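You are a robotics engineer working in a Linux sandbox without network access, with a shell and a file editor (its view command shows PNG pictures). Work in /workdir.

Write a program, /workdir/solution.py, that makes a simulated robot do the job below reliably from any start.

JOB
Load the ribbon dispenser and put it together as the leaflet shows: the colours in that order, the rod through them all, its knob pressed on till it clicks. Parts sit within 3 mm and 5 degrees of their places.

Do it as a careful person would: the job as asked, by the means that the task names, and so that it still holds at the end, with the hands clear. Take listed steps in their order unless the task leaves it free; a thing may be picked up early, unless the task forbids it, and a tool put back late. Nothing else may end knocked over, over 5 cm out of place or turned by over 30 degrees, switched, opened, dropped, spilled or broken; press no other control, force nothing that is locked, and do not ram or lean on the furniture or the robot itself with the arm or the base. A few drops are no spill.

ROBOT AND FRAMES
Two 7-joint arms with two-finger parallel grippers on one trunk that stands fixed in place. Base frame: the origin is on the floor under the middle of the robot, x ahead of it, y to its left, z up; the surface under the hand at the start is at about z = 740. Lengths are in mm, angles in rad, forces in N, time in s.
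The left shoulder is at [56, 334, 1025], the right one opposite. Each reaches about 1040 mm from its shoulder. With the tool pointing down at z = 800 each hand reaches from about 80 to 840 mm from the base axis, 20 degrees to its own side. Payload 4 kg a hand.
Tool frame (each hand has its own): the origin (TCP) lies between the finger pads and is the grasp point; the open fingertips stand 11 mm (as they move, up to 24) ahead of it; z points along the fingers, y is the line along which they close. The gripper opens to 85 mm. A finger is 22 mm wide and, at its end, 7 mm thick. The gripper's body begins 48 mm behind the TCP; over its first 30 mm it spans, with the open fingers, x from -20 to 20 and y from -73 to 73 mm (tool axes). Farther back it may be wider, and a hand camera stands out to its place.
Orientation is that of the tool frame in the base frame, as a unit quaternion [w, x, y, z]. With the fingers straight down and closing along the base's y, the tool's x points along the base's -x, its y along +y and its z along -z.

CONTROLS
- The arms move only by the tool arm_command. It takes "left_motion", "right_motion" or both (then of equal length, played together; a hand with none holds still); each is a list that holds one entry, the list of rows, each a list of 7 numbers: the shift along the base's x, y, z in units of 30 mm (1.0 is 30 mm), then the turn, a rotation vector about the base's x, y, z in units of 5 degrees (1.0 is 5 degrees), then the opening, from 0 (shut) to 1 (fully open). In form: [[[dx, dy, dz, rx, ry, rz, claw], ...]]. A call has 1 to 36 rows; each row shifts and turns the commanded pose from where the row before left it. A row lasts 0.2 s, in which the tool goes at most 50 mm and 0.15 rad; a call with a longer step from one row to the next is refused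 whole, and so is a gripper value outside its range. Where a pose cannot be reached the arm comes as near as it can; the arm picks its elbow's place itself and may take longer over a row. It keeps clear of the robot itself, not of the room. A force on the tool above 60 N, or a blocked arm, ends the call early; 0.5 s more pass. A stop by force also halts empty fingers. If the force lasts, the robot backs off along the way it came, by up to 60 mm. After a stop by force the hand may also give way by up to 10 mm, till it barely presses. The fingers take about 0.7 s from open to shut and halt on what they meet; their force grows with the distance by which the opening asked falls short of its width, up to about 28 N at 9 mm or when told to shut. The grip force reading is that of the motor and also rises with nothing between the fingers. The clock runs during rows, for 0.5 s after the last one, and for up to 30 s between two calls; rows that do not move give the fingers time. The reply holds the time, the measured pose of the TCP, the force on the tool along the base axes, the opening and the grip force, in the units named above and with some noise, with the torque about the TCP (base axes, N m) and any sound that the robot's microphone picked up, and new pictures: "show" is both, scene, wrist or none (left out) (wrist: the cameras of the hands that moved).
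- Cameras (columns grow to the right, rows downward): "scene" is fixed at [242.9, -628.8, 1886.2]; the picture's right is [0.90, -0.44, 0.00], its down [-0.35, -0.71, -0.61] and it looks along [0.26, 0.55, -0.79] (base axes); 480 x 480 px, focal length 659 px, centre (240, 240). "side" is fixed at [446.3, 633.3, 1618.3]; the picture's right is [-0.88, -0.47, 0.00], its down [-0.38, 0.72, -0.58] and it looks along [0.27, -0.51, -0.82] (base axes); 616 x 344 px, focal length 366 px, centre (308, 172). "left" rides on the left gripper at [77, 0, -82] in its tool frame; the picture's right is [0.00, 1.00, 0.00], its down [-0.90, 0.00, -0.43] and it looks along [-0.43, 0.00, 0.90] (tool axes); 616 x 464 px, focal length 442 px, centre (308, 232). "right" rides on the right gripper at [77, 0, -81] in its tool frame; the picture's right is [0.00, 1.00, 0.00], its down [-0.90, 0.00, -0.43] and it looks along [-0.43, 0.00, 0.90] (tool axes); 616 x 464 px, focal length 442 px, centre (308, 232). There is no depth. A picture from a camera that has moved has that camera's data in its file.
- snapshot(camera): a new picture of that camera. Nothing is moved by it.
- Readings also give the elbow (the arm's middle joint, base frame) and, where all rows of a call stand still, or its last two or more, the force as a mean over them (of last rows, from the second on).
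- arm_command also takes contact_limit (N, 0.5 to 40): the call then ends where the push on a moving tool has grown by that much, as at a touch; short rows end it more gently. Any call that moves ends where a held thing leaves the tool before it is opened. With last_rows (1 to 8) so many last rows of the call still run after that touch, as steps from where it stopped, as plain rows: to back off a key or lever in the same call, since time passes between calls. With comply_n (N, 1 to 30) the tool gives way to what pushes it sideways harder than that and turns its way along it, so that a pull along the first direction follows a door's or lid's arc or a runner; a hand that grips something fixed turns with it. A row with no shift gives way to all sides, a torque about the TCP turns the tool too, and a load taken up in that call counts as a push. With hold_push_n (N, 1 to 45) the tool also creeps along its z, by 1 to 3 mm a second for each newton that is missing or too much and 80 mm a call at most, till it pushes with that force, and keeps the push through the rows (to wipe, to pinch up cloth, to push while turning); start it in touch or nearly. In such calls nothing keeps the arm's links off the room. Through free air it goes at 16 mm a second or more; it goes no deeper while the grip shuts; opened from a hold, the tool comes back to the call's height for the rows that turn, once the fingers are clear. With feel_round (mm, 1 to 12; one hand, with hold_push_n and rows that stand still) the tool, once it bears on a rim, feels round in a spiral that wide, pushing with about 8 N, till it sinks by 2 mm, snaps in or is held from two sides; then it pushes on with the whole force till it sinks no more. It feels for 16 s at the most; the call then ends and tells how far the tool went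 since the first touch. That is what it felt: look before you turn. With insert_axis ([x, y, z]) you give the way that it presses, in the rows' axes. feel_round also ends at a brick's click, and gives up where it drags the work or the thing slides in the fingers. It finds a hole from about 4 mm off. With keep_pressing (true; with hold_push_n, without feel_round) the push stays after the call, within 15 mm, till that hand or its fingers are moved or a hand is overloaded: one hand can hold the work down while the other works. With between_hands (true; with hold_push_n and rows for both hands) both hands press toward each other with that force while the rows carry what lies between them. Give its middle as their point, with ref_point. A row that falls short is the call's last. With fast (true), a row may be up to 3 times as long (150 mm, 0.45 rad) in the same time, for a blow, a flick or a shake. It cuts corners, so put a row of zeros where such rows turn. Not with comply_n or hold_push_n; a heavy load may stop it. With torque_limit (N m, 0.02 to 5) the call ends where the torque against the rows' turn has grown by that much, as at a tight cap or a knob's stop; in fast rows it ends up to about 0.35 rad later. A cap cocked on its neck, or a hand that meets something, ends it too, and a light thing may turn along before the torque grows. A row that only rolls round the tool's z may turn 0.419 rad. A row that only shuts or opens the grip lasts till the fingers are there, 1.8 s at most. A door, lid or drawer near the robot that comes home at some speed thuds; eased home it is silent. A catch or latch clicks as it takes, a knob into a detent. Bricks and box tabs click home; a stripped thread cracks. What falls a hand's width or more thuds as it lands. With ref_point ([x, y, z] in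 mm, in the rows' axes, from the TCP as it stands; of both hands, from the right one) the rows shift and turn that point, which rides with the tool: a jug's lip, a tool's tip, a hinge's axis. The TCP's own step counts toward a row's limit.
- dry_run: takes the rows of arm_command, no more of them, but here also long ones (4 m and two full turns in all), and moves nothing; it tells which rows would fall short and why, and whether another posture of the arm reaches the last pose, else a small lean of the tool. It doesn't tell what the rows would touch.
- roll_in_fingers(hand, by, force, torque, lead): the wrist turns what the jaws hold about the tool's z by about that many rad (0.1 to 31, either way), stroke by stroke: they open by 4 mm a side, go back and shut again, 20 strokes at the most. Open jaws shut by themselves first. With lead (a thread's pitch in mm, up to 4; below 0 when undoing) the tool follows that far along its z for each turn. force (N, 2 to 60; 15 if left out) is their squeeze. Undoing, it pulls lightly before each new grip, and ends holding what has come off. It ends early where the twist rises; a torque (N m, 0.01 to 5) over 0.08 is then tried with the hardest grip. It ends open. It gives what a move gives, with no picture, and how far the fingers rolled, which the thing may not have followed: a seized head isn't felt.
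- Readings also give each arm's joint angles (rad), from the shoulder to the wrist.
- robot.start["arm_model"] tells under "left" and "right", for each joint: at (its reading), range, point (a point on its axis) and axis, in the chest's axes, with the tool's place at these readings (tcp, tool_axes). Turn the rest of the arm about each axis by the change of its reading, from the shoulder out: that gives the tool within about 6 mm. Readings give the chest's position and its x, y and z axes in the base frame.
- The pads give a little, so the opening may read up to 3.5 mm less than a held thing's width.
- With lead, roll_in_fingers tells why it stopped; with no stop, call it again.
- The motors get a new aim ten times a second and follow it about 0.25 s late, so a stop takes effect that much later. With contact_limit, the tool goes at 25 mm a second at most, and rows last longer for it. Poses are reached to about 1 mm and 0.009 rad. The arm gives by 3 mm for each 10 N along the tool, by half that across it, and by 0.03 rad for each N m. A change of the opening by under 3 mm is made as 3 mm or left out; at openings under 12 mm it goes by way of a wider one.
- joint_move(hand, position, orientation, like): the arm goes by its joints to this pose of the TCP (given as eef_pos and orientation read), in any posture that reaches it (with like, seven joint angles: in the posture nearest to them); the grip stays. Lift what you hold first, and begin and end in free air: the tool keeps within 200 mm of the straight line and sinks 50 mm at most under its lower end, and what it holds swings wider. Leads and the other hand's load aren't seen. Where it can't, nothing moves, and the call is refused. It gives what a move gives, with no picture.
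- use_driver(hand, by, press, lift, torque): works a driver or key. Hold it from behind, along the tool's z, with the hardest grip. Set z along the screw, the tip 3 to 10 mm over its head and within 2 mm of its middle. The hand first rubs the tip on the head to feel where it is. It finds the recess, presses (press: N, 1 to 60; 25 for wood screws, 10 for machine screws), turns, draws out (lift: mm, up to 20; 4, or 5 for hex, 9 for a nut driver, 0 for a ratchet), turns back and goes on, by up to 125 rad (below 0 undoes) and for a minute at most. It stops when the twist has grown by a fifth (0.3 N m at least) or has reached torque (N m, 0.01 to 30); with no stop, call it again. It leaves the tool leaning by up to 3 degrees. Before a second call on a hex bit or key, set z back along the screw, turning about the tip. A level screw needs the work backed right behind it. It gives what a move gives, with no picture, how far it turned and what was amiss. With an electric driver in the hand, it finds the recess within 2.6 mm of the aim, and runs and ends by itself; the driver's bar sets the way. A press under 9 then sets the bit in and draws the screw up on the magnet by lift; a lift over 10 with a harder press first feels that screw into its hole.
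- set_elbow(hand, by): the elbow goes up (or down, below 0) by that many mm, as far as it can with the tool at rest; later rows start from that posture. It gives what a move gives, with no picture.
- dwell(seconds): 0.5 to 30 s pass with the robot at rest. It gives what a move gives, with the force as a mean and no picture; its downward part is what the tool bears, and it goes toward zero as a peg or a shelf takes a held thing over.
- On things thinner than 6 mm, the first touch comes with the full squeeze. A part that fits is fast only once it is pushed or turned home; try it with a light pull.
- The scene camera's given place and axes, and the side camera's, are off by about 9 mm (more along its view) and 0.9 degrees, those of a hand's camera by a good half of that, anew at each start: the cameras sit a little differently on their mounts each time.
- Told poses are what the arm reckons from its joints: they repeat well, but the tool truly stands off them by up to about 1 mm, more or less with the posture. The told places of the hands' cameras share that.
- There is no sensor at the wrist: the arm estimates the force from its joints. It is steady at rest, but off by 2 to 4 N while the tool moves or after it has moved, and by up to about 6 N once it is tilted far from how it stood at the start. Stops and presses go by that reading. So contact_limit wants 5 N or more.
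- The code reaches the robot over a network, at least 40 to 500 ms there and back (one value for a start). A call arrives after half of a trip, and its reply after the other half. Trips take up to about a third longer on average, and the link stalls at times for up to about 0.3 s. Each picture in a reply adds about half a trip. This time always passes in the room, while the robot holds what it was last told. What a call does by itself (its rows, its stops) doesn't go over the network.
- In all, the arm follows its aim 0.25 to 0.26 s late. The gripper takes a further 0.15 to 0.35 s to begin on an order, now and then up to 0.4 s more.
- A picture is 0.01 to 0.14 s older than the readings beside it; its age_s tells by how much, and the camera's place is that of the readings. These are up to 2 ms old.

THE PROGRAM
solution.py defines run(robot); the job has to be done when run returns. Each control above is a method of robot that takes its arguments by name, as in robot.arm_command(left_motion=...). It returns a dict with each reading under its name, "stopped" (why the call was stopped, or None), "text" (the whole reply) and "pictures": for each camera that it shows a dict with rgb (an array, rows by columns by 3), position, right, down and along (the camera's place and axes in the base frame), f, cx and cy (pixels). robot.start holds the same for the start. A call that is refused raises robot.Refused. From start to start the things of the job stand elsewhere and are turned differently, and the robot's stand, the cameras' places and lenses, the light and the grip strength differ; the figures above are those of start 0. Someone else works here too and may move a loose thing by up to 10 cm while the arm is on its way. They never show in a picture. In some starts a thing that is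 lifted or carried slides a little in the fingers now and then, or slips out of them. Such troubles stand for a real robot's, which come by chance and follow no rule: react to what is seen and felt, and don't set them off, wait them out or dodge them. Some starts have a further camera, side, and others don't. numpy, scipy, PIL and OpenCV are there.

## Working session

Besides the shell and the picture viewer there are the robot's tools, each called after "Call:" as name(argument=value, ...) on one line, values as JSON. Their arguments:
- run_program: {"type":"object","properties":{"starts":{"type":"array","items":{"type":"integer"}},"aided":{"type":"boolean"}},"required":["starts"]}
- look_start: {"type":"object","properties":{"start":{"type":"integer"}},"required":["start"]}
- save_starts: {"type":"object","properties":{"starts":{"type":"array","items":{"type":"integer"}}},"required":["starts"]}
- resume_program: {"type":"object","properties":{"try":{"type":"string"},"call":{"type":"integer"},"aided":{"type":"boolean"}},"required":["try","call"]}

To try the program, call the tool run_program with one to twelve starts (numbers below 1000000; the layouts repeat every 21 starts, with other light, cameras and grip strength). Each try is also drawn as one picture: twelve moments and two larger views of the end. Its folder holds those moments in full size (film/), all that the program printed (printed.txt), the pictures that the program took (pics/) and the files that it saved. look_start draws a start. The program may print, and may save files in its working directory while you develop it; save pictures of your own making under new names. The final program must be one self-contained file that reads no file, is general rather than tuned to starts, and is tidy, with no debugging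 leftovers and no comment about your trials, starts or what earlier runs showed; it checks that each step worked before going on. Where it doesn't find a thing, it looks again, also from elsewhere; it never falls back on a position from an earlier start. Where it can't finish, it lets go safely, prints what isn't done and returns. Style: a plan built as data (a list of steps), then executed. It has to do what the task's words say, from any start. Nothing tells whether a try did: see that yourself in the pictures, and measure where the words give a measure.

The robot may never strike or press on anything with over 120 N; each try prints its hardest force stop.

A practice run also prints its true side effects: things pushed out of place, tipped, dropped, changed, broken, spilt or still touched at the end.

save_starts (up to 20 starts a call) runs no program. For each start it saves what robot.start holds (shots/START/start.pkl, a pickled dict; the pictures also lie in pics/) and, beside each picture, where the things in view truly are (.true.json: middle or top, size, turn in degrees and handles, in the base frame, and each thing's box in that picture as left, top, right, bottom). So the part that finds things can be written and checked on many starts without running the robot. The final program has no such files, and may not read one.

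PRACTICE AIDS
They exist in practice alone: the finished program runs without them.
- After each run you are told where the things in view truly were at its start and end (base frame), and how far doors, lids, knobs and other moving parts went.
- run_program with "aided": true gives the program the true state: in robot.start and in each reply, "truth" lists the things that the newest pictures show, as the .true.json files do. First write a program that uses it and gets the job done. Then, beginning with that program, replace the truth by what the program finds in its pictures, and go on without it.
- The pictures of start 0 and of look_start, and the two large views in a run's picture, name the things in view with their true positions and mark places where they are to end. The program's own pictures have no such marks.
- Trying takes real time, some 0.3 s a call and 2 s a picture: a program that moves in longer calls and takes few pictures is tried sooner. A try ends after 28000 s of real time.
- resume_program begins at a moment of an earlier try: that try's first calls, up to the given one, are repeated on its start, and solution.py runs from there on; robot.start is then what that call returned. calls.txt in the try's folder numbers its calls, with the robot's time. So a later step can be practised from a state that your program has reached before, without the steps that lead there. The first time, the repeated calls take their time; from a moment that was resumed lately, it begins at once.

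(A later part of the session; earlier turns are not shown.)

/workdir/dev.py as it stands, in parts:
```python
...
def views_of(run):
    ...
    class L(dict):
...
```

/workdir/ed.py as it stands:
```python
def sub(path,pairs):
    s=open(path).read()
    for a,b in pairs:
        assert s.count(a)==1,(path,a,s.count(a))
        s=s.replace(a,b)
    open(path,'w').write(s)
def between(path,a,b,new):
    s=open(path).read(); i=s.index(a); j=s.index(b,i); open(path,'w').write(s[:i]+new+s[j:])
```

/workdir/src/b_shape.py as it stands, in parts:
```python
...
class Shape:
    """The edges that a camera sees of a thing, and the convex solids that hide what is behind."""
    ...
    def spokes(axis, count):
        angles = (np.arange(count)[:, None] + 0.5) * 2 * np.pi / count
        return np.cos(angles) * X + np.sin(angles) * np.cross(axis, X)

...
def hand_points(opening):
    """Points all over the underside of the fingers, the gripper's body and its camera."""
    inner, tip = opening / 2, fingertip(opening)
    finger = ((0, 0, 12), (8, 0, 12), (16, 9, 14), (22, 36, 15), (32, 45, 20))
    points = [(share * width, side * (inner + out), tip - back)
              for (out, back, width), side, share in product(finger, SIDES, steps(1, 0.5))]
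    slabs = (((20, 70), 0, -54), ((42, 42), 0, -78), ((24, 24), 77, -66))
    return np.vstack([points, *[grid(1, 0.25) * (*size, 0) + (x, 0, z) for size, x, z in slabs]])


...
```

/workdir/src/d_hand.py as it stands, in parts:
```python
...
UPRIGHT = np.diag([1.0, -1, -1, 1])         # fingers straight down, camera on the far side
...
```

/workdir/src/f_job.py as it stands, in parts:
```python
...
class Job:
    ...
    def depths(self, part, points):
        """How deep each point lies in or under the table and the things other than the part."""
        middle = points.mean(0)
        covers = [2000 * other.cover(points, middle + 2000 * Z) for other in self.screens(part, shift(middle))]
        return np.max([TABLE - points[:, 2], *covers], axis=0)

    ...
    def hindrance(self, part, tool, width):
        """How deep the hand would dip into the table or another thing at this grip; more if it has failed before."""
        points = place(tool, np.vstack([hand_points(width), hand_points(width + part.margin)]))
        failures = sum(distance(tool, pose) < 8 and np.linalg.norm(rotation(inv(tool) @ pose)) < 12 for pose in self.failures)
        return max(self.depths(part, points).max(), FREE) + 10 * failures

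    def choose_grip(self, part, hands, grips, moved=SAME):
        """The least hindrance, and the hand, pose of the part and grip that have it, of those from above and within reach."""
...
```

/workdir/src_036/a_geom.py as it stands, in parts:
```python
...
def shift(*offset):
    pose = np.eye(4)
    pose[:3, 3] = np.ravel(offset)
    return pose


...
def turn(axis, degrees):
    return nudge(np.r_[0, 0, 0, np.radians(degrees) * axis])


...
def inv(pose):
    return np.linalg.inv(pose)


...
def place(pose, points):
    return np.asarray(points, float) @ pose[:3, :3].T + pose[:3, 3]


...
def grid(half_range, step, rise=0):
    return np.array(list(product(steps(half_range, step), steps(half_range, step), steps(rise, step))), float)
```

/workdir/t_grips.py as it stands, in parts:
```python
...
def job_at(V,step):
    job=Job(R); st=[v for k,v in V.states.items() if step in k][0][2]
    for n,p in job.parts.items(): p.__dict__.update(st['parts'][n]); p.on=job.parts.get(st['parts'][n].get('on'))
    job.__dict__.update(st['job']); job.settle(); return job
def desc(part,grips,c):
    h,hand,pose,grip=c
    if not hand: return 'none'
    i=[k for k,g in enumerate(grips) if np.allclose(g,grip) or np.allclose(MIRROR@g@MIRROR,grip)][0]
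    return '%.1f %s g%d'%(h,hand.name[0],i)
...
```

View /workdir/v/m.jpg

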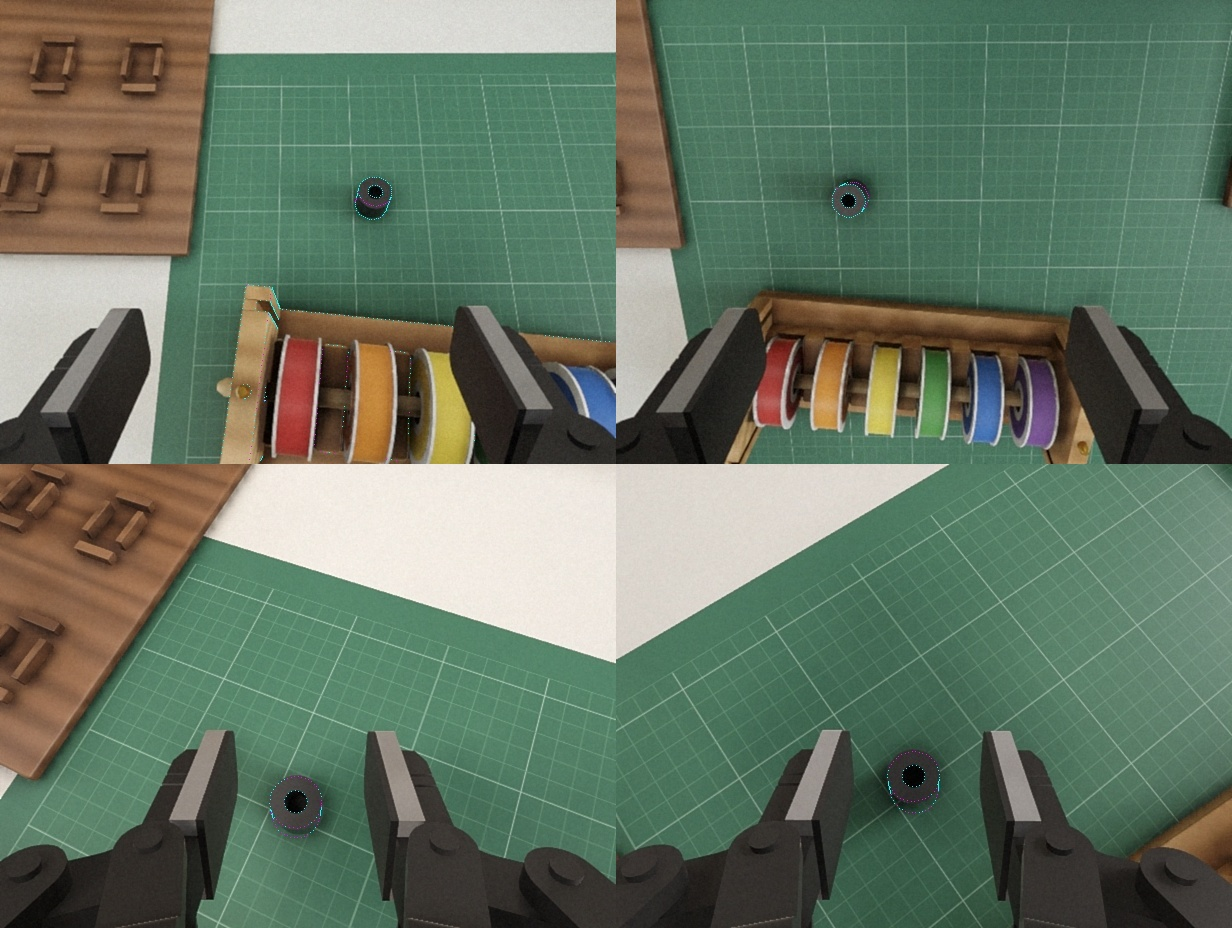

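```bash
cd /workdir; cat > t15.py <<'E'
from t_grips import *
V=views_of('042_start9'); job=job_at(V,'#221'); k=job.parts['knob']
def tool(p,r): return shift(p)@turn(np.array(r,float),1)@UPRIGHT
T={'c221':tool((576.6,60.4,781.6),(13.1,-46.9,21.2)),'c234':tool((580.4,76.6,786.9),(-14.9,-35.8,-35.2)),'c246':shift(584.7,80.6,776.3)@turn(np.array((-25.1,-36.2,-69.4)),1)@turn(Y,-8)@UPRIGHT,'c258 (free)':tool((585.2,53.1,764.6),(29.9,-41.8,70.6))}
for n,t in T.items():
    print(n,'old %.0f'%job.depths(k,place(t,hand_points(36))).max(),[ '%d:%.0f'%(z,job.depths(k,place(t,grid(1,0.25)*(42,42,0)+(0,0,-z))).max()) for z in (78,95,110,125,140,160,180)])
E
python t15.py
```

```text
c221 old -0 ['78:-0', '95:-0', '110:-0', '125:-0', '140:-0', '160:-0', '180:-0']
c234 old -0 ['78:-0', '95:-0', '110:-0', '125:-0', '140:-0', '160:-0', '180:-0']
c246 old -0 ['78:-0', '95:-0', '110:-0', '125:-0', '140:-0', '160:-0', '180:-0']
c258 (free) old -0 ['78:-0', '95:-0', '110:-0', '125:-0', '140:-0', '160:-0', '180:-0']
```

```bash
cd /workdir; cat > t15.py <<'E'
from t_grips import *
V=views_of('042_start9'); job=job_at(V,'#221'); k=job.parts['knob']; fr=job.frame
C=np.array([(x,y,z) for x in np.arange(-46,47,4.) for y in (102,108,114) for z in (77,60,40)]+[(0,108,84)]+[(28.7*np.cos(a),y,41+28.7*np.sin(a)) for a in np.arange(0,3.2,.2) for y in np.arange(-94,95,8.)])
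C=place(fr.pose,C)
for n,p in ((49,(576.6,60.4,781.6)),(53,(580.4,76.6,786.9)),(57,(584.7,80.6,776.3)),(61,(585.2,53.1,764.6))):
    t=V[n].tool.copy(); t[:3,3]=p; L=place(inv(t),C); r=np.hypot(L[:,0],L[:,1]); i=np.argsort(r+1000*((L[:,2]>-40)|(L[:,2]<-250)))[:1]
    hp=place(t,hand_points(36)); d=np.linalg.norm(hp[:,None]-C,axis=2); a,b=np.unravel_index(d.argmin(),d.shape)
    print(n,'z axis',t[:3,2],'y',t[:3,1],'nearest to axis',L[i],'nearest to model %.0f'%d.min(),L[b],'lowest %.0f'%hp[:,2].min(),'knob in tool',place(inv(t),place(k.pose,10*Y)))
E
python t15.py; grep "^    c22[01] \|^    c234 \|^    c246 " runs/042_start9/log.txt | sed -E 's/ +/ /g' | cut -c1-520
```

```text
49 z axis [ 0.68  0.33 -0.65] y [ 0.39 -0.92 -0.06] nearest to axis [[-47.86 -16.36 -84.18]] nearest to model 2 [-43.46 -30.36 -77.79] lowest 756 knob in tool [-12.64  -0.01  32.92]
53 z axis [ 0.48 -0.41 -0.77] y [-0.59 -0.8   0.05] nearest to axis [[-42.49  -1.48 -73.36]] nearest to model 4 [-45.22   0.56 -75.46] lowest 761 knob in tool [-12.56  -1.94  36.58]
57 z axis [ 0.29 -0.77 -0.57] y [-0.94 -0.35  0.  ] nearest to axis [[-10.8   40.89 -85.95]] nearest to model 3 [-19.85  72.54 -55.3 ] lowest 754 knob in tool [-13.4   -1.98  25.75]
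61 z axis [ 0.28  0.77 -0.57] y [ 0.94 -0.34 -0.  ] nearest to axis [[-31.6  -72.91 -92.98]] nearest to model 10 [-18.27 -80.3  -54.28] lowest 742 knob in tool [-1.98  0.43 21.69]
 c221 t604 r n10 d[ -1.8 7.4 -71.4] r[ 0. 0. -0.2] @ [576.6, 60.4, 781.6] F [0.1, -3.9, 0.1] T [0.53, -0.07, 0.53] o 35.8 J [1.3, 1.1, 0.8, 0.4, -1.1] {'contact_limit': 8} ["stopped in row 10 (right hand): the force on the tool changed by as much as was asked; the commanded pose now lies on the row's line, as far along as "]
 c234 t642 r n10 d[ -1.3 -1.6 -70.1] r[-0. -0. -0.2] @ [580.4, 76.6, 786.9] F [-0.1, -1.0, 0.0] T [0.08, 0.03, 0.22] o 35.8 J [1.1, 1.2, 0.4, 0.4, -1.8] {'contact_limit': 8} ["stopped in row 9 (right hand): the force on the tool changed by as much as was asked; the commanded pose now lies on the row's line, as far along as t"]
 c246 t678 l n10 d[ 0.5 -0.2 -69.3] r[0.1 0. 0. ] @ [584.7, 80.6, 776.3] F [-1.0, 1.5, 0.9] T [0.07, 0.17, 0.37] o 35.8 J [-0.5, 1.3, -0.9, 1.8, -0.3] {'contact_limit': 8} ["stopped in row 10 (left hand): the force on the tool changed by as much as was asked; the commanded pose now lies on the row's line, as far along as t"]
```

```bash
cd /workdir; python - <<'E'
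from ed import *
sub('src/b_shape.py',[('''    slabs = (((20, 70), 0, -54), ((42, 42), 0, -78), ((24, 24), 77, -66))
    return np.vstack([points, *[grid(1, 0.25) * (*size, 0) + (x, 0, z) for size, x, z in slabs]])
''','''    slabs = (((20, 73), 0, -54), ((20, 73), 0, -66), ((42, 42), 0, -76), ((24, 24), 77, -66))
    wrist = [45 * Shape.spokes(Y, 28)[:, [0, 2, 1]] - back * Z for back in range(84, 150, 8)]
    return np.vstack([points, *wrist, *[grid(1, 0.25) * (*size, 0) + (x, 0, z) for size, x, z in slabs]])
''')])
sub('src/b_shape.py',[('45 * Shape.spokes(Y, 28)[:, [0, 2, 1]] - back','45 * Shape.spokes(Z, 28) - back')])
E
cat > t15.py <<'E'
from t_grips import *
V=views_of('042_start9'); job=job_at(V,'#221'); k=job.parts['knob']; fr=job.frame
for n,p in ((49,(575.7,61,766.5)),(53,(579,75.4,768)),(57,(584.7,81.9,766)),(61,(585.2,53.1,764.6))):
    t=V[n].tool.copy(); t[:3,3]=p; print(n,job.hindrance(k,t,21.6))
t=time.time(); c=job.choose_grip(k,job.hands,k.spare_grips); print(desc(k,k.spare_grips,c),(c[2]@c[3])[:3,2],time.time()-t)
E
python t15.py;  python t_grips.py 032_start24 032_start27 036_start15 042_start1 042_start2 042_start5 041_start6
```

```text
49 4.7521063104216665
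53 11.144495301800271
57 8.379067702975547
61 2
2.0 l g3 [ 0.56  0.53 -0.64] 0.5060806274414062
032_start24 frame 2.0 l g0 (0.0s) | red re 2.0 l g0 (0.0s) | orange 2.0 l g0 (0.0s) | yellow 2.0 l g0 (0.0s) | green  2.0 l g0 (0.0s) | blue r 2.0 l g0 (0.0s) | purple 2.0 l g0 (0.0s) | rod 2.0 r g0 (0.0s) | knob 2.0 r g0 (0.0s) | knob 2.0 l g0 (0.0s) | guide 2.0 r g1 (0.0s) | rack 2.0 l g0 (0.0s) | panel 2.0 l g0 (0.0s) | lid 2.0 r g2 (0.0s)
032_start27 frame 2.0 l g0 (0.0s) | red re 2.0 l g0 (0.0s) | orange 2.0 l g0 (0.0s) | yellow 2.0 l g0 (0.0s) | green  2.0 l g0 (0.0s) | blue r 2.0 l g0 (0.0s) | purple 2.0 l g0 (0.0s) | rod 2.0 r g0 (0.0s) | knob 2.0 r g0 (0.0s) | knob 2.0 l g0 (0.0s) | guide 2.0 r g0 (0.0s) | rack 2.0 l g0 (0.0s) | panel 2.0 l g0 (0.0s) | lid 2.0 r g0 (0.0s)
036_start15 frame 2.0 l g0 (0.0s) | red re 2.0 l g0 (0.0s) | orange 2.0 l g0 (0.0s) | yellow 2.0 l g0 (0.0s) | green  2.0 l g0 (0.0s) | blue r 2.0 l g0 (0.0s) | purple 2.0 l g0 (0.0s) | rod 2.0 r g0 (0.0s) | knob 2.0 r g0 (0.0s) | knob 2.0 l g0 (0.0s) | guide 2.0 r g0 (0.0s) | rack 2.0 l g0 (0.0s) | panel 2.0 l g0 (0.0s) | lid 2.0 r g0 (0.0s)
042_start1 frame 2.0 l g0 (0.0s) | red re 2.0 l g0 (0.0s) | orange 2.0 l g0 (0.0s) | yellow 2.0 l g0 (0.0s) | green  2.0 l g0 (0.0s) | blue r 2.0 l g0 (0.0s) | purple 2.0 l g0 (0.0s) | rod 2.0 r g0 (0.0s) | knob 2.0 r g0 (0.0s) | knob 2.0 l g0 (0.0s) | guide 2.0 r g0 (0.0s) | rack 2.0 l g0 (0.0s) | panel 2.0 l g0 (0.0s) | lid 2.0 r g0 (0.0s)
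042_start2 frame 2.0 l g0 (0.0s) | red re 2.0 l g0 (0.0s) | orange 2.0 l g0 (0.0s) | yellow 2.0 l g0 (0.0s) | green  2.0 l g0 (0.0s) | blue r 2.0 l g0 (0.0s) | purple 2.0 l g0 (0.0s) | rod 2.0 r g0 (0.0s) | knob 2.0 r g0 (0.0s) | knob 2.0 l g0 (0.0s) | guide 2.0 r g1 (0.0s) | rack 2.0 l g0 (0.0s) | panel 2.0 l g0 (0.0s) | lid 2.0 r g2 (0.0s)
042_start5 frame 2.0 l g0 (0.0s) | red re 2.0 l g0 (0.0s) | orange 2.0 l g0 (0.0s) | yellow 2.0 l g0 (0.0s) | green  2.0 l g0 (0.0s) | blue r 2.0 l g0 (0.0s) | purple 2.0 l g0 (0.0s) | rod 2.0 r g0 (0.0s) | knob 2.0 r g0 (0.0s) | knob 2.0 l g0 (0.0s) | guide 2.0 r g0 (0.0s) | rack 2.0 l g0 (0.0s) | panel 2.0 l g0 (0.0s) | lid 2.0 r g2 (0.0s)
041_start6 frame 2.0 l g0 (0.0s) | red re 2.0 l g0 (0.0s) | orange 2.0 l g0 (0.0s) | yellow 2.0 l g0 (0.0s) | green  2.0 l g0 (0.0s) | blue r 2.0 l g0 (0.0s) | purple 2.0 l g0 (0.0s) | rod 2.0 r g0 (0.0s) | knob 2.0 r g0 (0.0s) | knob 2.0 l g0 (0.0s) | guide 2.0 r g0 (0.0s) | rack 2.0 l g0 (0.0s) | panel 2.0 l g0 (0.0s) | lid 2.0 r g0 (0.0s)
```

```bash
cd /workdir; ./C 042_start9 348 392 140 | grep -v "^ c.* n1 d\[0. 0. 0.\]" | cut -c1-140; for s in 11 17 20; do cut -c1-120 runs/036_start$s/printed.txt; done
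```

```text
 c348 t946 l n6 d[13.3 -1.6 170.8] r[-0.1 -25. 0.7] @ [549.5, 296.6, 1013.7] F [-0.5, -1.3, -0.9] o 85.1 
 fit p77 rack OK m0.97 n359 [611.48 295.87 739.56 0.11 -0.39 -0.85]
== slot in the back panel (call 349, t946)
 c350 t953 l n19 d[161.5 -1.7 -120.6] r[-15.8 16.1 89.1] @ [711.0, 294.7, 893.6] F [-0.4, 0.6, -2.3] o 20.5 
 fit p78 panel OK m0.97 n240 [711.07 296.5 748.07 0. -0.01 -0.91]
 c352 t958 l n10 d[-0.2 2.7 -70.3] r[0. -0. -0.1] @ [710.3, 297.6, 822.9] F [0.0, -0.5, -0.3] o 20.5 {'cl': 8} 
 c354 t961 l n6 d[-0.5 -0. 88.7] r[-0. -0.2 -0.2] @ [709.9, 298.0, 888.2] F [-0.6, -1.5, -1.7] o 0.0 ['STOP 5 : the held thing left the tool
!! TROUBLE the panel slipped out of the fingers
== recover slot in the back panel#354
 c357 t969 l n19 d[-65.1 0. 166.1] r[15.9 -16. -88.8] @ [645.0, 297.8, 1055.2] F [-0.8, 0.3, -2.5] o 84.8 
 out p79 panel OK m0.86 n294 mid [710. 296. 781.] z-row [-0.06 -0.01 -1.] yaw -1
 c359 t977 l n6 d[-45.9 43.6 -122.5] r[0. -19. 0.] @ [599.5, 341.1, 932.8] F [-1.0, -1.7, 0.9] o 84.8 
 c361 t982 l n8 d[110.1 -90.3 36.6] r[0. 36. 0.] @ [709.0, 251.7, 968.6] F [-2.7, 0.7, 0.2] o 84.8 
 fit p81 frame FAIL m0.00 n0 [506.27 -2.78 740. 0. 0. 3.07]
 fit p81 panel OK m0.92 n592 [707.27 294.65 813.67 1.37 176.8 0.31]
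 out p81 panel OK m0.90 n592 mid [709. 296. 781.] z-row [0.06 0. 1.] yaw -1
== slot in the back panel (call 362, t982)
 c363 t995 l n16 d[-5.6 45.7 -75.7] r[-7. 3. 88.9] @ [702.9, 297.5, 893.6] F [0.1, -0.2, 1.6] o 19.5 
 fit p82 panel OK m1.00 n243 [710.66 298.3 748.53 0.17 -3.18 -0.93]
 c365 t1000 l n10 d[3.1 1.8 -69.8] @ [706.4, 299.6, 823.3] F [-1.7, 1.0, -1.1] o 19.5 {'cl': 8} 
 c367 t1004 l n6 d[0. 0.8 88.1] r[0.1 0. -0.] @ [706.8, 300.2, 884.2] F [-1.2, 1.4, -1.6] o 0.0 ['STOP 5 : the held thing left the tool; the
!! TROUBLE the panel slipped out of the fingers
== recover slot in the back panel#367
 c370 t1012 l n19 d[-61. -0.6 170.3] r[17.8 -13.9 -88.3] @ [645.7, 300.2, 1054.7] F [-1.3, -1.1, -0.8] o 85.1 
 out p83 panel OK m0.97 n260 mid [711. 299. 780.] z-row [0. -0.09 -1.] yaw -1
 c372 t1019 l n6 d[-46.1 45.1 -123.4] r[-0. -19. 0.] @ [599.2, 345.6, 930.5] F [-0.4, 0.2, -0.8] o 85.1 
 c374 t1023 l n8 d[109.7 -90.2 36.] r[-0. 36. -0.] @ [709.7, 255.1, 966.9] F [-0.3, -0.6, -1.6] o 85.1 
 fit p85 frame FAIL m0.00 n0 [506.27 -2.78 740. 0. 0. 3.07]
 fit p85 panel OK m0.90 n593 [710.24 297.8 813.8 1.38 179.77 0.26]
 out p85 panel OK m0.90 n592 mid [710. 298. 781.] z-row [0. 0. 1.] yaw -1
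== slot in the back panel (call 375, t1023)
 c376 t1036 l n16 d[0.9 43.7 -74.1] r[-5.1 4.9 89.1] @ [710.7, 298.8, 893.0] F [-1.0, -0.3, -1.1] o 19.8 
 fit p86 panel OK m1.00 n243 [710.12 299.9 748.55 0.19 -0.19 -0.93]
 c378 t1041 l n10 d[-0.5 2.2 -69.8] r[0. 0. -0.1] @ [710.0, 301.2, 823.3] F [0.3, 1.2, -1.7] o 19.8 {'cl': 8} 
 c380 t1045 l n6 d[0. 0.6 87.4] r[0.1 0. -0.] @ [709.9, 301.9, 910.8] F [-0.8, -0.8, -1.4] o 3.8 
 c381 t1049 l n13 d[-166.7 -300.5 -4.] r[-0.2 0.2 4.] @ [543.2, 1.4, 907.1] F [-1.1, 0.2, -1.2] o 3.8 
 c382 t1054 r n9 d[10.3 199.4 -51.9] r[0. -44. -0.] @ [440.6, -147.6, 968.8] F [-0.5, -3.3, 0.8] o 85.1 
 c384 t1058 r n10 d[159.1 -2.2 27.2] r[-0. 52. 0.] @ [600.3, -149.7, 996.2] F [-1.9, -0.5, 0.2] o 85.1 
 fit p88 frame OK m0.91 n413 [508.26 -1.69 740.08 -0.01 0.01 2.72]
 fit p88 panel OK m0.91 n381 [546.1 -2.18 831.89 0.02 0.4 2.57]
 c386 t1061 l n1 d[-1.9 2.6 2.4] r[-0.2 -0.4 0.1] @ [541.3, 4.5, 908.7] F [1.3, -1.2, -3.0] o 3.8 
 c387 t1063 l n6 d[-0. -0.5 -22.] r[0. -0.1 0.] @ [541.6, 3.4, 887.1] F [-2.1, -0.7, -1.0] o 3.8 {'cl': 7} 
 fit p89 frame OK m0.96 n407 [506.89 -2.13 739.78 -0. 0. 2.79]
 fit p89 panel OK m0.89 n190 [544.87 -0.22 813.01 0.26 0.1 2.58]
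 c389 t1066 l n1 d[-0.8 0.4 -3.1] r[-0.2 -0. 0.1] @ [540.7, 3.9, 884.1] F [0.2, 0.0, -1.8] o 3.8 {'cl': 7} 
 c390 t1070 l n17 d[0. 0. -1.] @ [540.3, 4.3, 882.7] F [-0.1, -1.2, -0.9] o 3.8 
 c391 t1071 l n1 d[0. 0. 1.] @ [540.3, 4.2, 883.5] F [-0.6, -0.6, -0.7] o 3.8 {'cl': 7} 
 fit p90 frame OK m0.95 n405 [505.76 -2.67 739.8 -0. 0. 2.87]
 fit p90 panel OK m0.89 n189 [543.83 -0.03 809.4 -0. -0.12 2.66]
 c393 t1076 l n15 d[-1.1 -0.2 -57.9] r[-0.1 -0. 0.1] @ [539.1, 3.2, 827.3] F [-0.2, -0.6, 1.9] o 3.8 {'cl': 7} 
 c394 t1079 l n5 d[0. 0. 0.] @ [538.6, 4.1, 825.5] F [0.3, -0.6, -0.6] o 12.2 
 c395 t1081 l n5 d[0. 0. 70.] @ [539.0, 4.5, 896.1] F [0.1, 1.4, 0.2] o 12.2 
 fit p91 frame OK m0.90 n391 [504.74 -2.54 739.78 -0. -0. 2.98]
 fit p91 panel OK m0.99 n199 [541.53 -0.22 751.14 -0.04 0.34 2.97]
== put the rack back (call 396, t1081)
 c397 t1085 r n9 d[-171.5 -199.3 24.7] r[0. -8. -0.] @ [428.6, -349.9, 1021.0] F [-1.0, 0.0, 0.6] o 85.1 
 c398 t1090 l n16 d[-3.2 294.1 -52.6] r[0.4 0.1 -94.1] @ [535.9, 298.4, 842.1] F [-0.1, -0.2, 0.4] o 42.9 
 fit p92 rack OK m0.96 n246 [610.13 296.1 738.89 0. -0.05 -0.86]
 c400 t1094 l n10 d[-1.3 0.5 -70.7] r[0. -0.1 -0.] @ [535.2, 298.5, 771.7] F [-0.4, 0.2, 0.6] o 42.9 {'cl': 8} 
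 c402 t1099 l n9 d[71.3 -0.4 0.] @ [605.5, 298.6, 772.1] F [-2.5, 0.0, -0.1] o 27.2 
 c404 t1102 l n2 d[0. 0. 70.] @ [606.3, 298.4, 842.3] F [-1.5, 1.7, -1.9] o 42.9 
 c405 t1104 l n6 d[11.6 -0.7 170.3] r[-0.2 -25. 0.9] @ [617.5, 297.5, 1013.2] F [-0.3, 0.6, -2.9] o 85.1 
 fit p93 rack OK m0.98 n426 [681.03 297.09 738.73 -0.22 0.18 -0.86]
== put the lid on (call 406, t1104)
 c407 t1108 l n7 d[-187.7 53.2 8.] r[-0. 25. 0.] @ [430.0, 350.7, 1020.4] F [0.7, -1.6, -1.6] o 85.1 
 c408 t1112 r n12 d[358.7 24.9 -155.6] r[-0. -8. -0.1] @ [788.2, -324.8, 865.1] F [-1.3, -1.1, 1.1] o 39.7 
 fit p94 lid OK m0.84 n327 [790.43 -324.94 759.15 0.04 0.01 -0.08]
 c410 t1117 r n10 d[-0.4 -0.5 -71.5] @ [787.2, -325.4, 793.4] F [0.1, -0.6, 0.1] o 39.7 {'cl': 8} 
 c412 t1120 r n6 d[0.2 -0.2 84.6] r[0.1 0.2 0.3] @ [787.0, -325.1, 878.9] F [0.0, -1.5, -1.4] o 21.8 
 c413 t1125 r n16 d[-285.7 322.6 27.8] r[-0.1 -0. 2.7] @ [502.0, -2.7, 906.9] F [-0.6, -1.2, -0.7] o 21.8 
 c414 t1128 l n9 d[-45.1 -182.8 -27.2] r[-0. -44. -0.] @ [385.6, 168.3, 993.4] F [-0.3, 1.9, -1.2] o 85.1 
 c417 t1134 l n0 d[0. 0. 0.] @ [430.2, 349.8, 1020.3] F [0.3, -1.4, -1.6] o 85.1 
 c418 t1137 l n8 d[116.6 -182.8 2.2] r[0. 8. 0.] @ [546.1, 166.8, 1021.8] F [-2.1, 0.4, -0.3] o 85.1 
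 fit p96 frame OK m0.73 n413 [504.12 -3.82 739.95 -0.01 -0. 3.02]
 fit p96 lid OK m0.77 n261 [504.2 -3.98 872.69 -0.15 -0.02 2.88]
 c420 t1140 r n1 d[0.1 0.9 0.1] r[0.2 0.3 0.1] @ [502.4, -1.7, 907.5] F [-0.6, -1.1, 0.2] o 21.8 
 c421 t1143 r n8 d[0. -0. -43.9] @ [502.4, -1.9, 862.8] F [-0.1, -0.9, 0.4] o 21.8 
 c422 t1145 r n5 d[0. -0. -13.] @ [502.5, -1.7, 852.0] F [-0.9, -1.8, 2.7] o 21.8 {'cl': 7} 
 c424 t1148 r n2 d[0. 0. 70.] @ [502.5, -2.3, 920.8] F [0.1, -0.2, 1.2] o 40.3 
 c425 t1151 r n11 d[-73.4 -348.3 99.2] r[-0.4 7.6 -3.1] @ [428.0, -350.0, 1019.0] F [-0.2, -0.4, -0.3] o 40.3 
 c426 t1153 l n6 d[6.1 -140.2 -25.3] @ [552.5, 26.6, 997.7] F [-0.1, -0.8, -1.9] o 85.1 
 c428 t1158 l n10 d[-161.8 -0.2 -28.8] r[-0. -52. 0.] @ [391.1, 27.0, 968.3] F [-1.0, 1.6, -0.2] o 85.1 
 fit p98 frame OK m0.71 n730 [503.52 -2.97 739.73 0. -0.01 3.01]
 fit p98 lid OK m0.76 n754 [504.25 -2.51 817.64 0.17 -0.14 2.96]
== take the hands clear (call 429, t1158)
 c432 t1165 l n10 d[39. 323.4 51.6] r[-0. 44. 0.] @ [429.9, 350.5, 1021.1] F [-2.2, 1.6, -1.9] o 85.1 
 c433 t1167 r n3 d[0. 0. 0.6] @ [428.2, -350.2, 1020.0] F [-0.2, -0.8, 0.6] o 40.3 
DROPS [['guide', -0.38, 0], ['guide', 0.29, 0], ['panel', 0.36, 0], ['knob', -0.44, 1]]
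[p8 c23] stand the frame on the mat: the frame is not where it was
[p38 c171] press the knob on: the knob was dropped on purpose at -0.44
[p43 c192] press the knob on: the knob is not on the mat
[p52 c244] slot in the guide: the guide was dropped on purpose at -0.38
[p56 c257] slot in the guide: the guide was dropped on purpose at 0.29
[p68 c309] slot in the back panel: the panel was dropped on purpose at 0.36
The dispenser is loaded and put together.
calls 380 pics 84 clock 1025 real 1573
DROPS [['guide', -0.5, 0], ['guide', -0.2, 0], ['panel', 0.45, 0], ['lid', -0.09, 0]]
[p37 c190] slot in the guide: the guide was dropped on purpose at -0.50
[p45 c211] slot in the guide: the guide was dropped on purpose at -0.20
[p49 c225] slot in the guide: the guide is not between the fingers
[p53 c239] slot in the guide: the guide is not between the fingers
[p64 c279] slot in the back panel: the panel was dropped on purpose at 0.45
[p76 c326] put the lid on: the lid is not where it was
[p81 c341] put the lid on: the lid was dropped on purpose at -0.09
The dispenser is loaded and put together.
calls 377 pics 89 clock 1130 real 1890
DROPS [['guide', 0.44, 0], ['guide', 0.03, 0], ['panel', 0.91, 0], ['red', -0.33, 0]]
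[p10 c37] load the red reel: the red reel was dropped on purpose at -0.33
[p41 c197] slot in the guide: the guide was dropped on purpose at 0.44
[p45 c211] slot in the guide: the guide was dropped on purpose at 0.03
[p54 c248] slot in the guide: the guide does not sit in its place
[p62 c280] slot in the back panel: the panel was dropped on purpose at 0.91
The dispenser is loaded and put together.
calls 357 pics 80 clock 925 real 1708
```

```bash
cd /workdir; ./C 036_start20 222 256 135 | grep -v "^ c.* n1 d\[0. 0. 0.\]" | cut -c1-135; echo; ./C 036_start11 184 200 135 | cut -c1-135
```

```text
 c222 t563 r n11 d[-0.8 1. -78.1] r[0. -0. 0.1] @ [620.1, -73.7, 768.6] F [0.9, -1.3, 0.6] o 52.0 {'cl': 8} ["STOP 11 : the force on th
 c223 t564 r n1 d[-0. 0.1 2.5] @ [619.7, -74.0, 771.1] F [0.4, -1.4, -0.5] o 52.0 
 c225 t567 r n7 d[-0.2 -0.2 98.2] r[0.1 0.1 0.3] @ [619.5, -74.0, 869.0] F [1.2, -0.6, -1.3] o 36.0 
 c226 t574 r n28 d[80.4 74.1 20.9] r[30.4 27.4 -89.] @ [700.9, -0.8, 890.8] F [0.6, -0.8, -1.3] o 36.0 
 c227 t577 l n11 d[201.8 -266.4 -74.4] r[-44.8 -0.1 0.1] @ [631.2, 82.8, 945.9] F [-0.1, 0.1, 0.6] o 20.0 
 fit p50 guide OK m0.68 n319 [633.07 2.51 862.8 -35.15 -34.97 -85.37]
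 c229 t581 l n10 d[1.3 -48.6 -50.1] r[0. -0. -0.5] @ [633.1, 34.3, 895.3] F [0.2, 1.2, 1.2] o 20.0 {'cl': 8} 
 c232 t585 r n2 d[0. -49.5 49.5] @ [700.2, -49.8, 939.9] F [0.1, -0.9, 0.5] o 51.6 
 c233 t588 r n12 d[-270. -300.2 80.5] r[-45. 0. -0.] @ [430.1, -350.1, 1020.3] F [0.8, -1.2, -0.9] o 51.6 
 c234 t589 l n1 d[0.1 -0.1 -0.4] r[0.4 0.2 -0.] @ [632.9, 34.5, 895.4] F [0.7, 0.1, 0.7] o 4.0 
 c235 t595 l n28 d[-167.7 -36.7 -17.9] r[28.4 28.1 90.] @ [465.0, -3.3, 876.8] F [-1.4, 1.5, 0.9] o 4.0 
 c237 t599 r n0 d[0. 0. 0.] @ [429.8, -350.0, 1020.0] F [0.7, -0.7, -0.4] o 51.6 
 c238 t603 r n8 d[-65.1 198.6 -45.3] r[0. -40. 0.] @ [364.9, -151.1, 975.1] F [1.7, -0.7, -1.9] o 85.2 
 c240 t606 r n9 d[150.6 -0.3 21.8] r[-0. 48. 0.] @ [515.8, -151.8, 996.6] F [0.9, -1.5, -0.3] o 85.2 
 fit p52 frame OK m0.74 n449 [502.6 -2.29 740.21 -0.04 0. -0.27]
 fit p52 guide OK m0.81 n373 [465.68 -5.5 828.82 0.04 0.46 -0.11]
 c242 t608 l n1 d[-0.2 3.2 2.6] r[-0.2 -0.3 0.] @ [465.5, -0.5, 879.2] F [-1.1, 0.3, 1.2] o 4.0 
 c243 t610 l n6 d[-0. 0.4 -22.] @ [464.7, 0.2, 857.2] F [-0.4, -0.3, 1.0] o 4.0 {'cl': 7} 
 fit p53 frame OK m0.76 n469 [502.36 -1.97 740.08 -0.04 -0.01 -0.09]
 fit p53 guide OK m0.90 n187 [465.85 -2.08 810.67 -0.07 -0.11 -0.18]
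 c245 t614 l n10 d[-0.5 -0.3 -37.] r[-0.1 -0. 0.2] @ [464.6, 0.5, 819.9] F [-0.2, 1.5, 0.7] o 4.0 {'cl': 7} 
 c246 t616 l n5 d[0. 0. 0.] @ [464.6, 0.4, 820.1] F [0.1, 1.4, 0.8] o 12.0 
 c247 t617 l n5 d[0. 0. 70.] @ [464.2, 0.1, 890.6] F [0.2, 1.3, 1.1] o 12.0 
 fit p54 frame OK m0.73 n406 [500.82 -1.63 739.88 -0.01 0.01 0.32]
 fit p54 guide OK m0.86 n179 [463.94 -0.66 749.04 -0.93 0.09 0.28]
!! TROUBLE the guide does not sit in its place
== recover slot in the guide#248
 c251 t623 l n15 d[-34.9 348.6 129.] r[0.5 -0.1 -89.9] @ [429.3, 349.4, 1019.6] F [-0.5, 2.1, 0.4] o 12.0 
 c252 t625 r n7 d[-116.6 150.2 57.1] r[0. -33. 0.] @ [398.3, -1.4, 1054.0] F [1.5, -1.0, -1.1] o 85.2 
 out p55 guide OK m0.50 n355 mid [298. 47. 738.] z-row [1. -0. -0.] yaw 0
 c254 t658 r n11 d[30.7 -349.1 -33.5] r[-0. 25. -0.] @ [428.9, -351.0, 1020.3] F [1.5, -1.9, -0.1] o 85.2 
 c255 t663 l n11 d[-243. -258. -131.] r[-0. -44. -0.] @ [185.8, 90.5, 887.7] F [-0.3, -0.3, -0.3] o 85.2 
 c257 t664 l n2 d[0. 0. 81.7] @ [186.2, 91.0, 969.0] F [-0.1, 0.4, -0.5] o 85.2 
 c258 t670 l n0 d[0. 0. 0.] @ [430.3, 350.5, 1020.7] F [0.9, 1.0, 0.8] o 85.2 
 c259 t673 l n12 d[-133. -348. -94.7] r[0. -8. 0.] @ [296.9, 1.9, 924.2] F [-0.2, 0.6, 1.0] o 85.2 
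 fit p57 frame OK m0.95 n94 [502.4 -2.28 739.97 -0. -0. -0.08]
 fit p57 guide OK m0.45 n724 [316. 48.08 737.92 0.11 -89.02 0.02]
 out p57 guide FAIL m0.45 n724 mid [297. 48. 738.] z-row [1. 0. 0.02] yaw 0
 out p57 guide OK m0.52 n247 mid [469. -1. 767.] z-row [0.01 -0.01 1.] yaw 1
 c261 t693 l n12 d[133.3 347.9 95.2] r[-0. 8. -0.] @ [429.6, 350.2, 1020.0] F [-0.8, -0.6, 1.8] o 85.2 
 c262 t696 r n12 d[-71.8 394.4 -101.5] r[0. -44. 0.] @ [357.2, 43.6, 918.3] F [0.8, 0.1, -1.4] o 85.2 
 c264 t699 r n8 d[110. -89.7 35.8] r[-0. 36. -0.] @ [467.6, -45.8, 954.5] F [1.4, -0.7, -0.5] o 85.2 
 fit p59 frame OK m0.77 n831 [502.6 -2.02 740.1 -0.01 -0. -0.26]
 fit p59 guide OK m0.83 n637 [465.28 -1.04 752.35 0.06 0.61 -0.2]
 out p59 guide OK m0.82 n637 mid [465. -1. 772.] z-row [-0.01 0. 1.] yaw -0
== draw the rack within reach (call 265, t699)
 c266 t712 r n10 d[-38. -304.6 65.4] r[-0. 8. 0.] @ [429.1, -351.1, 1019.8] F [0.7, -1.6, -0.6] o 85.2 
 c267 t715 l n8 d[184.6 49.4 -176.5] r[-0. 0. -10.] @ [615.0, 399.5, 843.4] F [0.3, 1.1, 0.9] o 43.2 
 fit p60 rack OK m0.96 n250 [686.85 387.17 738.55 -0.01 -0.05 -9.93]
 c269 t719 l n10 d[-1.8 0.8 -71.4] @ [613.2, 400.3, 772.5] F [-0.7, 1.2, 1.3] o 43.2 {'cl': 8} 
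 c271 t723 l n10 d[-78.2 -1. 0.] @ [535.3, 399.3, 772.2] F [0.5, 0.1, 1.6] o 27.2 
 c273 t725 l n2 d[0. 0. 70.] @ [535.2, 399.4, 843.0] F [-0.2, -0.4, 0.9] o 42.8 
 c274 t727 l n7 d[12.5 -12.4 171.1] r[-2.2 -24.8 9.9] @ [547.5, 386.6, 1013.7] F [-0.1, -0.1, 1.2] o 85.2 
 fit p61 rack OK m0.99 n359 [609.91 385.92 739.21 0.1 -0.39 -10.23]
== slot in the back panel (call 275, t727)
 c276 t733 l n17 d[160.1 -18.5 -120.8] r[-14.8 17.7 79.8] @ [708.0, 368.7, 891.5] F [0.5, -0.5, 0.8] o 20.4 
 fit p62 panel OK m0.77 n263 [708.38 368.43 747.99 0. 0.04 -10.1]
 c278 t737 l n10 d[0.8 0.4 -70.3] r[0. 0. 0.1] @ [708.7, 368.5, 821.7] F [-0.9, 0.8, 1.1] o 20.4 {'cl': 8} 
 c280 t742 l n19 d[-156.8 -343.7 87.8] r[0.1 -0.1 9.1] @ [552.6, 24.8, 910.0] F [0.1, 0.8, -0.1] o 16.0 ['heard: thud']
FORCED DROP panel 0.91
!! TROUBLE the panel was dropped on purpose at 0.91
== recover slot in the back panel#280
 c283 t750 l n19 d[-65.1 0. 143.8] r[15.7 -15.7 -88.8] @ [487.4, 25.0, 1054.4] F [0.1, 0.4, -0.4] o 85.2 
 out p63 panel OK m0.99 n266 mid [579. 76. 748.] z-row [-0.99 0.01 0.14] yaw 171
 c285 t768 l n7 d[-19.8 95.3 -154.8] r[0. -19. -0.1] @ [467.3, 121.1, 899.0] F [-0.8, 1.0, 0.1] o 85.2 
 c287 t772 l n8 d[109.8 -90.1 36.2] r[-0. 35.9 -0.] @ [576.9, 30.2, 934.2] F [1.2, 1.6, -0.1] o 85.2 
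 fit p65 frame OK m0.79 n338 [503.76 -1.8 740. 0.03 0.01 -0.18]
 fit p65 panel OK m0.89 n570 [611.33 70.86 743.92 -113.02 10.6 131.82]
 out p65 panel OK m0.89 n570 mid [579. 76. 749.] z-row [0.99 0.02 -0.15] yaw 171
== slot in the back panel (call 288, t772)
 c289 t787 l n16 d[24.7 110.4 -105.] r[0.7 11.6 81.3] @ [602.5, 141.6, 829.3] F [0.2, 0.7, 1.3] o 81.2 
 fit p66 panel OK m0.85 n206 [546.63 82.03 752.44 131.17 -9.24 112.36]
 c291 t792 l n11 d[-12.4 2.7 -79.1] r[-0. 0. -0.1] @ [594.8, 143.0, 756.9] F [-0.8, 1.3, 3.6] o 81.6 {'cl': 8} ["STOP 11 : the force on
 c292 t793 l n1 d[0.6 0. 4.1] @ [596.1, 142.8, 760.1] F [0.3, 0.9, 1.2] o 81.2 
 c294 t796 l n7 d[1. 0.1 100.6] @ [596.1, 143.0, 861.1] F [-0.3, 0.5, -0.6] o 65.6 
 c295 t802 l n28 d[103.3 -143.5 28.4] r[-36. -32.4 -80.6] @ [699.0, -0.3, 890.5] F [0.3, 1.2, -0.7] o 65.6 
 c296 t806 r n10 d[201.1 258.7 -62.8] r[45. 0.1 0.1] @ [630.2, -92.1, 957.0] F [0.1, -0.6, -1.1] o 19.6 
 fit p67 panel OK m0.59 n185 [633. 1.95 855.18 38.8 -32.8 93.67]
 c298 t811 r n14 d[10.4 41.9 -49.6] r[-0. -0. 9.3] @ [640.4, -49.8, 906.9] F [-1.2, -0.9, 0.2] o 19.6 {'cl': 8} 
 c301 t815 l n2 d[0. 49.5 49.5] @ [699.1, 49.8, 940.6] F [0.2, 0.2, -0.7] o 81.2 
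 c302 t818 l n12 d[-270. 300.5 80.1] r[45. 0. 0.] @ [428.5, 350.4, 1019.7] F [0.0, 1.2, 0.9] o 81.2 
 c303 t819 r n1 d[-0.8 -0. -0.6] r[0. -0.1 0.2] @ [639.4, -49.5, 906.5] F [-0.9, -1.1, -0.6] o 4.0 
 c304 t825 r n30 d[-100.2 49.2 -1.3] r[-30.1 25.6 -99.7] @ [538.6, -1.9, 906.8] F [0.3, -3.7, 1.7] o 4.0 
 c305 t829 l n9 d[0.2 -201.6 -51.8] r[0. -44. -0.1] @ [428.5, 148.9, 968.3] F [-1.6, 0.8, 0.3] o 85.2 
 c307 t833 l n10 d[161.5 -0.3 29.7] r[-0. 52. 0.] @ [590.6, 148.6, 997.9] F [-0.3, 0.4, 0.6] o 85.2 
 fit p69 frame OK m0.84 n497 [503.25 -1.48 740.01 0.01 0.01 -0.28]
 fit p69 panel OK m0.96 n405 [540.06 0.78 827.31 -6.08 0.03 -0.17]
 c309 t836 r n5 d[-0.8 -11.1 4.9] r[6.4 -0. -0.3] @ [536.9, -12.2, 910.5] F [1.4, -0.5, -0.9] o 4.0 
 c310 t839 l n10 d[-161.4 -0.1 -29.2] r[-0. -52. -0.] @ [429.1, 148.9, 969.0] F [-0.8, -0.4, -0.3] o 85.2 
 c312 t842 l n10 d[161.7 0.3 29.3] r[0. 52. 0.] @ [590.6, 148.6, 998.9] F [-0.1, 0.7, 1.4] o 85.2 
 fit p71 frame OK m0.84 n492 [503.2 -1.22 740.15 0. -0. -0.18]
 fit p71 panel OK m0.86 n408 [538.61 -1.61 831.81 -0.19 -0.09 -0.6]
 c314 t844 r n1 d[0.8 0.3 0.5] r[0.2 0.2 0.2] @ [537.6, -11.5, 910.3] F [0.2, -1.1, -1.5] o 4.0 
 c315 t846 r n6 d[0.1 0. -21.7] @ [537.9, -11.8, 889.3] F [1.3, -0.4, -0.5] o 4.0 {'cl': 7} 
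 fit p72 frame OK m0.90 n452 [502.37 -0.89 739.97 0.01 -0. -0.08]
 fit p72 panel OK m0.84 n204 [539.62 -1.16 811.26 -0.04 -0.19 -0.11]
 c317 t850 r n15 d[-0.6 0.2 -59.3] r[-0.2 -0. 0.1] @ [538.2, -11.5, 830.4] F [1.3, -0.9, 0.9] o 4.0 {'cl': 7} 
 c318 t852 r n5 d[0. 0. 0.] @ [538.5, -11.5, 829.4] F [0.7, -1.9, -0.5] o 12.0 
 c319 t854 r n5 d[0. 0. 70.] @ [537.6, -11.9, 899.6] F [1.2, -2.0, -0.7] o 12.0 
 fit p73 frame OK m0.92 n441 [502.54 -0.88 740.11 0.01 -0. -0.08]
 fit p73 panel OK m1.00 n219 [539.41 -1.6 751.99 -0.03 0.39 -0.07]
== put the rack back (call 320, t854)
 c321 t858 r n16 d[-108.2 -338.3 119.8] r[-4. -4.3 90.1] @ [429.5, -350.2, 1019.2] F [1.4, -0.5, -0.7] o 12.0 
 c322 t862 l n9 d[-55.6 250.2 -154.4] r[-0.7 -8. -10.2] @ [535.1, 398.6, 844.2] F [1.0, 0.9, -0.1] o 42.8 
 fit p74 rack OK m0.93 n249 [610.72 386.73 738.49 -0.01 -0.04 -10.1]
 c324 t865 l n10 d[0.7 0.6 -71.4] r[-0. -0. 0.1] @ [535.8, 399.4, 772.4] F [0.9, 0.9, 0.9] o 42.8 {'cl': 8} 
 c326 t870 l n10 d[78. -0.2 0.] @ [614.6, 399.5, 772.3] F [0.0, 0.8, -0.2] o 27.2 
 c328 t872 l n2 d[0. 0. 70.] @ [614.1, 399.0, 844.1] F [0.0, 1.8, 0.5] o 42.8 
 c329 t874 l n8 d[12.2 -12.9 168.9] r[-2.2 -25. 10.1] @ [625.3, 386.4, 1011.6] F [-1.2, -0.1, 0.6] o 85.2 
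 fit p75 rack OK m1.00 n426 [688.63 386.32 737.67 0.11 0.42 -10.19]
== put the lid on (call 330, t874)
 c331 t877 l n7 d[-196.8 -36.7 8.] r[0. 25. -0.] @ [428.4, 350.3, 1019.8] F [-1.6, 1.3, -0.1] o 85.2 
 c332 t880 r n12 d[357.5 125.3 -155.6] r[-0. -8. -0.1] @ [788.7, -225.0, 863.6] F [0.9, -1.4, -0.9] o 40.0 
 fit p76 lid OK m0.88 n345 [788.23 -225.19 759.41 0.03 0.02 -0.02]
 c334 t884 r n10 d[-1.4 -0.6 -70.5] @ [787.1, -226.3, 793.7] F [1.1, -1.6, -0.3] o 40.0 {'cl': 8} 
 c336 t887 r n6 d[0.6 -0.8 84.6] r[0.1 -0.2 -0.1] @ [787.2, -226.6, 878.6] F [1.6, -1.4, -2.4] o 21.6 
 c337 t891 r n14 d[-285.7 225.3 28.1] r[-0.1 -0. 0.] @ [500.7, -1.6, 907.6] F [0.8, -0.5, -1.9] o 21.6 
 c338 t893 l n9 d[-38.1 -181.1 -26.8] r[-0. -44. 0.] @ [390.5, 168.6, 993.5] F [-0.8, 0.0, -0.5] o 85.2 
 c341 t898 l n0 d[0. 0. 0.] @ [429.9, 349.6, 1020.1] F [0.1, -0.2, 1.0] o 85.2 
 c342 t900 l n8 d[123.5 -180.9 2.6] r[0. 8. 0.] @ [553.8, 169.2, 1022.5] F [-1.1, 1.9, 1.9] o 85.2 
 fit p78 frame OK m0.71 n454 [503.3 -1.59 739.9 -0.01 0. -0.09]
 fit p78 lid OK m0.76 n299 [502.77 -0.81 873.17 -0.06 0.36 -0.56]
 c344 t904 r n1 d[-1.1 -0.5 0.4] r[0. -0.3 0.6] @ [499.9, -2.4, 907.8] F [2.0, -1.8, -1.3] o 21.6 
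 c345 t906 r n8 d[-0. 0.1 -43.5] @ [500.5, -2.2, 863.8] F [0.8, -1.1, -3.2] o 21.6 
 c346 t907 r n5 d[-0. -0. -13.] @ [500.5, -2.4, 851.6] F [0.3, -2.9, 0.0] o 21.6 {'cl': 7} 
 c348 t910 r n2 d[0. 0. 70.] @ [499.6, -2.3, 921.6] F [1.4, -0.7, -0.9] o 40.0 
 c349 t912 r n11 d[-70.4 -348.5 99.1] r[-0.1 8.5 -0.5] @ [429.8, -350.8, 1020.4] F [0.8, -1.1, -0.5] o 40.0 
 c350 t914 l n6 d[-0.1 -139.9 -24.6] @ [553.0, 28.5, 997.6] F [-1.3, 1.1, 0.8] o 85.2 
 c352 t918 l n10 d[-161.9 -0.2 -29.5] r[0. -52. 0.] @ [391.7, 29.0, 968.1] F [-1.4, -0.7, -0.5] o 85.2 
 fit p80 frame OK m0.79 n695 [501.94 0.01 739.86 0. 0. 0.27]
 fit p80 lid OK m0.69 n754 [502.77 -1.6 818.29 -0.01 0.24 0.51]
== take the hands clear (call 353, t918)
 c356 t924 l n10 d[38.3 320.8 51.4] r[-0. 44. 0.] @ [430.1, 350.5, 1019.3] F [-0.6, 1.9, 0.3] o 85.2 
 c357 t925 r n3 d[0. 0. 0.] @ [430.0, -350.2, 1020.5] F [1.1, -2.8, -0.4] o 40.0 

 c184 t459 l n10 d[-1. -0.8 -69.6] @ [608.1, 144.4, 765.9] F [6.3, -0.4, 1.3] o 36.4 {'cl': 8} 
 c185 t460 l n1 d[0. 0. 0.] @ [608.1, 144.5, 766.1] F [6.3, -0.4, 1.5] o 22.1 
 c186 t463 l n7 d[-0.3 0.6 92.1] r[0.2 -0. 0.2] @ [608.2, 145.4, 858.0] F [4.7, 1.5, -1.3] o 22.1 
 c187 t469 l n27 d[3.4 -139.1 -77.1] r[84.8 -23.1 -29.2] @ [612.8, 4.8, 787.2] F [0.3, 1.3, 8.9] o 22.1 
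 c188 t471 l n5 d[-0.5 0. -19.] r[1.1 -0.3 0.] @ [613.7, 4.0, 784.2] F [1.0, -0.1, 2.0] o 22.1 {'cl': 7} ["STOP 4 : the force on the to
 c189 t473 l n5 d[0. 0. 0.] @ [613.1, 3.7, 785.3] F [0.3, 0.0, -1.0] o 25.9 
 c190 t474 l n1 d[0. 0. 0.] @ [613.1, 3.7, 785.3] F [0.3, 0.0, -1.0] o 36.0 
 c191 t476 l n2 d[0. 0. 70.] @ [613.1, 4.1, 855.6] F [-1.2, 0.0, 0.9] o 36.0 
 fit p43 knob FAIL m0.29 n119 [614.79 10.99 751. 0. 0. -30.]
!! TROUBLE the knob is not on the mat
== recover press the knob on#192
 c193 t477 l n1 d[0. 0. 16.1] @ [613.2, 4.0, 870.8] F [-0.1, -0.3, -0.6] o 36.0 
 c194 t478 r n1 d[0. 0. 0.] @ [429.9, -351.6, 1018.4] F [-0.4, -0.1, 0.3] o 36.0 
 c195 t486 l n28 d[-65.5 6.7 184.1] r[-41.5 -23.3 119.8] @ [548.5, 12.1, 1055.8] F [0.9, -2.0, 0.5] o 85.2 
 out p44 knob OK m0.87 n126 mid [606. -14. 756.] z-row [-0. 1. 0.] yaw 63
 c197 t492 l n11 d[-119. 338.1 -34.4] r[0. 25. -0.] @ [429.4, 350.4, 1021.2] F [1.6, -0.2, 0.3] o 85.2 
 c198 t496 r n12 d[64.9 381. -111.7] r[0. -44. 0.] @ [494.9, 29.5, 906.5] F [-0.8, 2.5, 0.3] o 85.2 
 c200 t499 r n8 d[110.2 -89.5 36.6] r[-0. 36. 0.] @ [605.0, -59.9, 942.9] F [-0.7, 1.7, 0.0] o 85.2 
```

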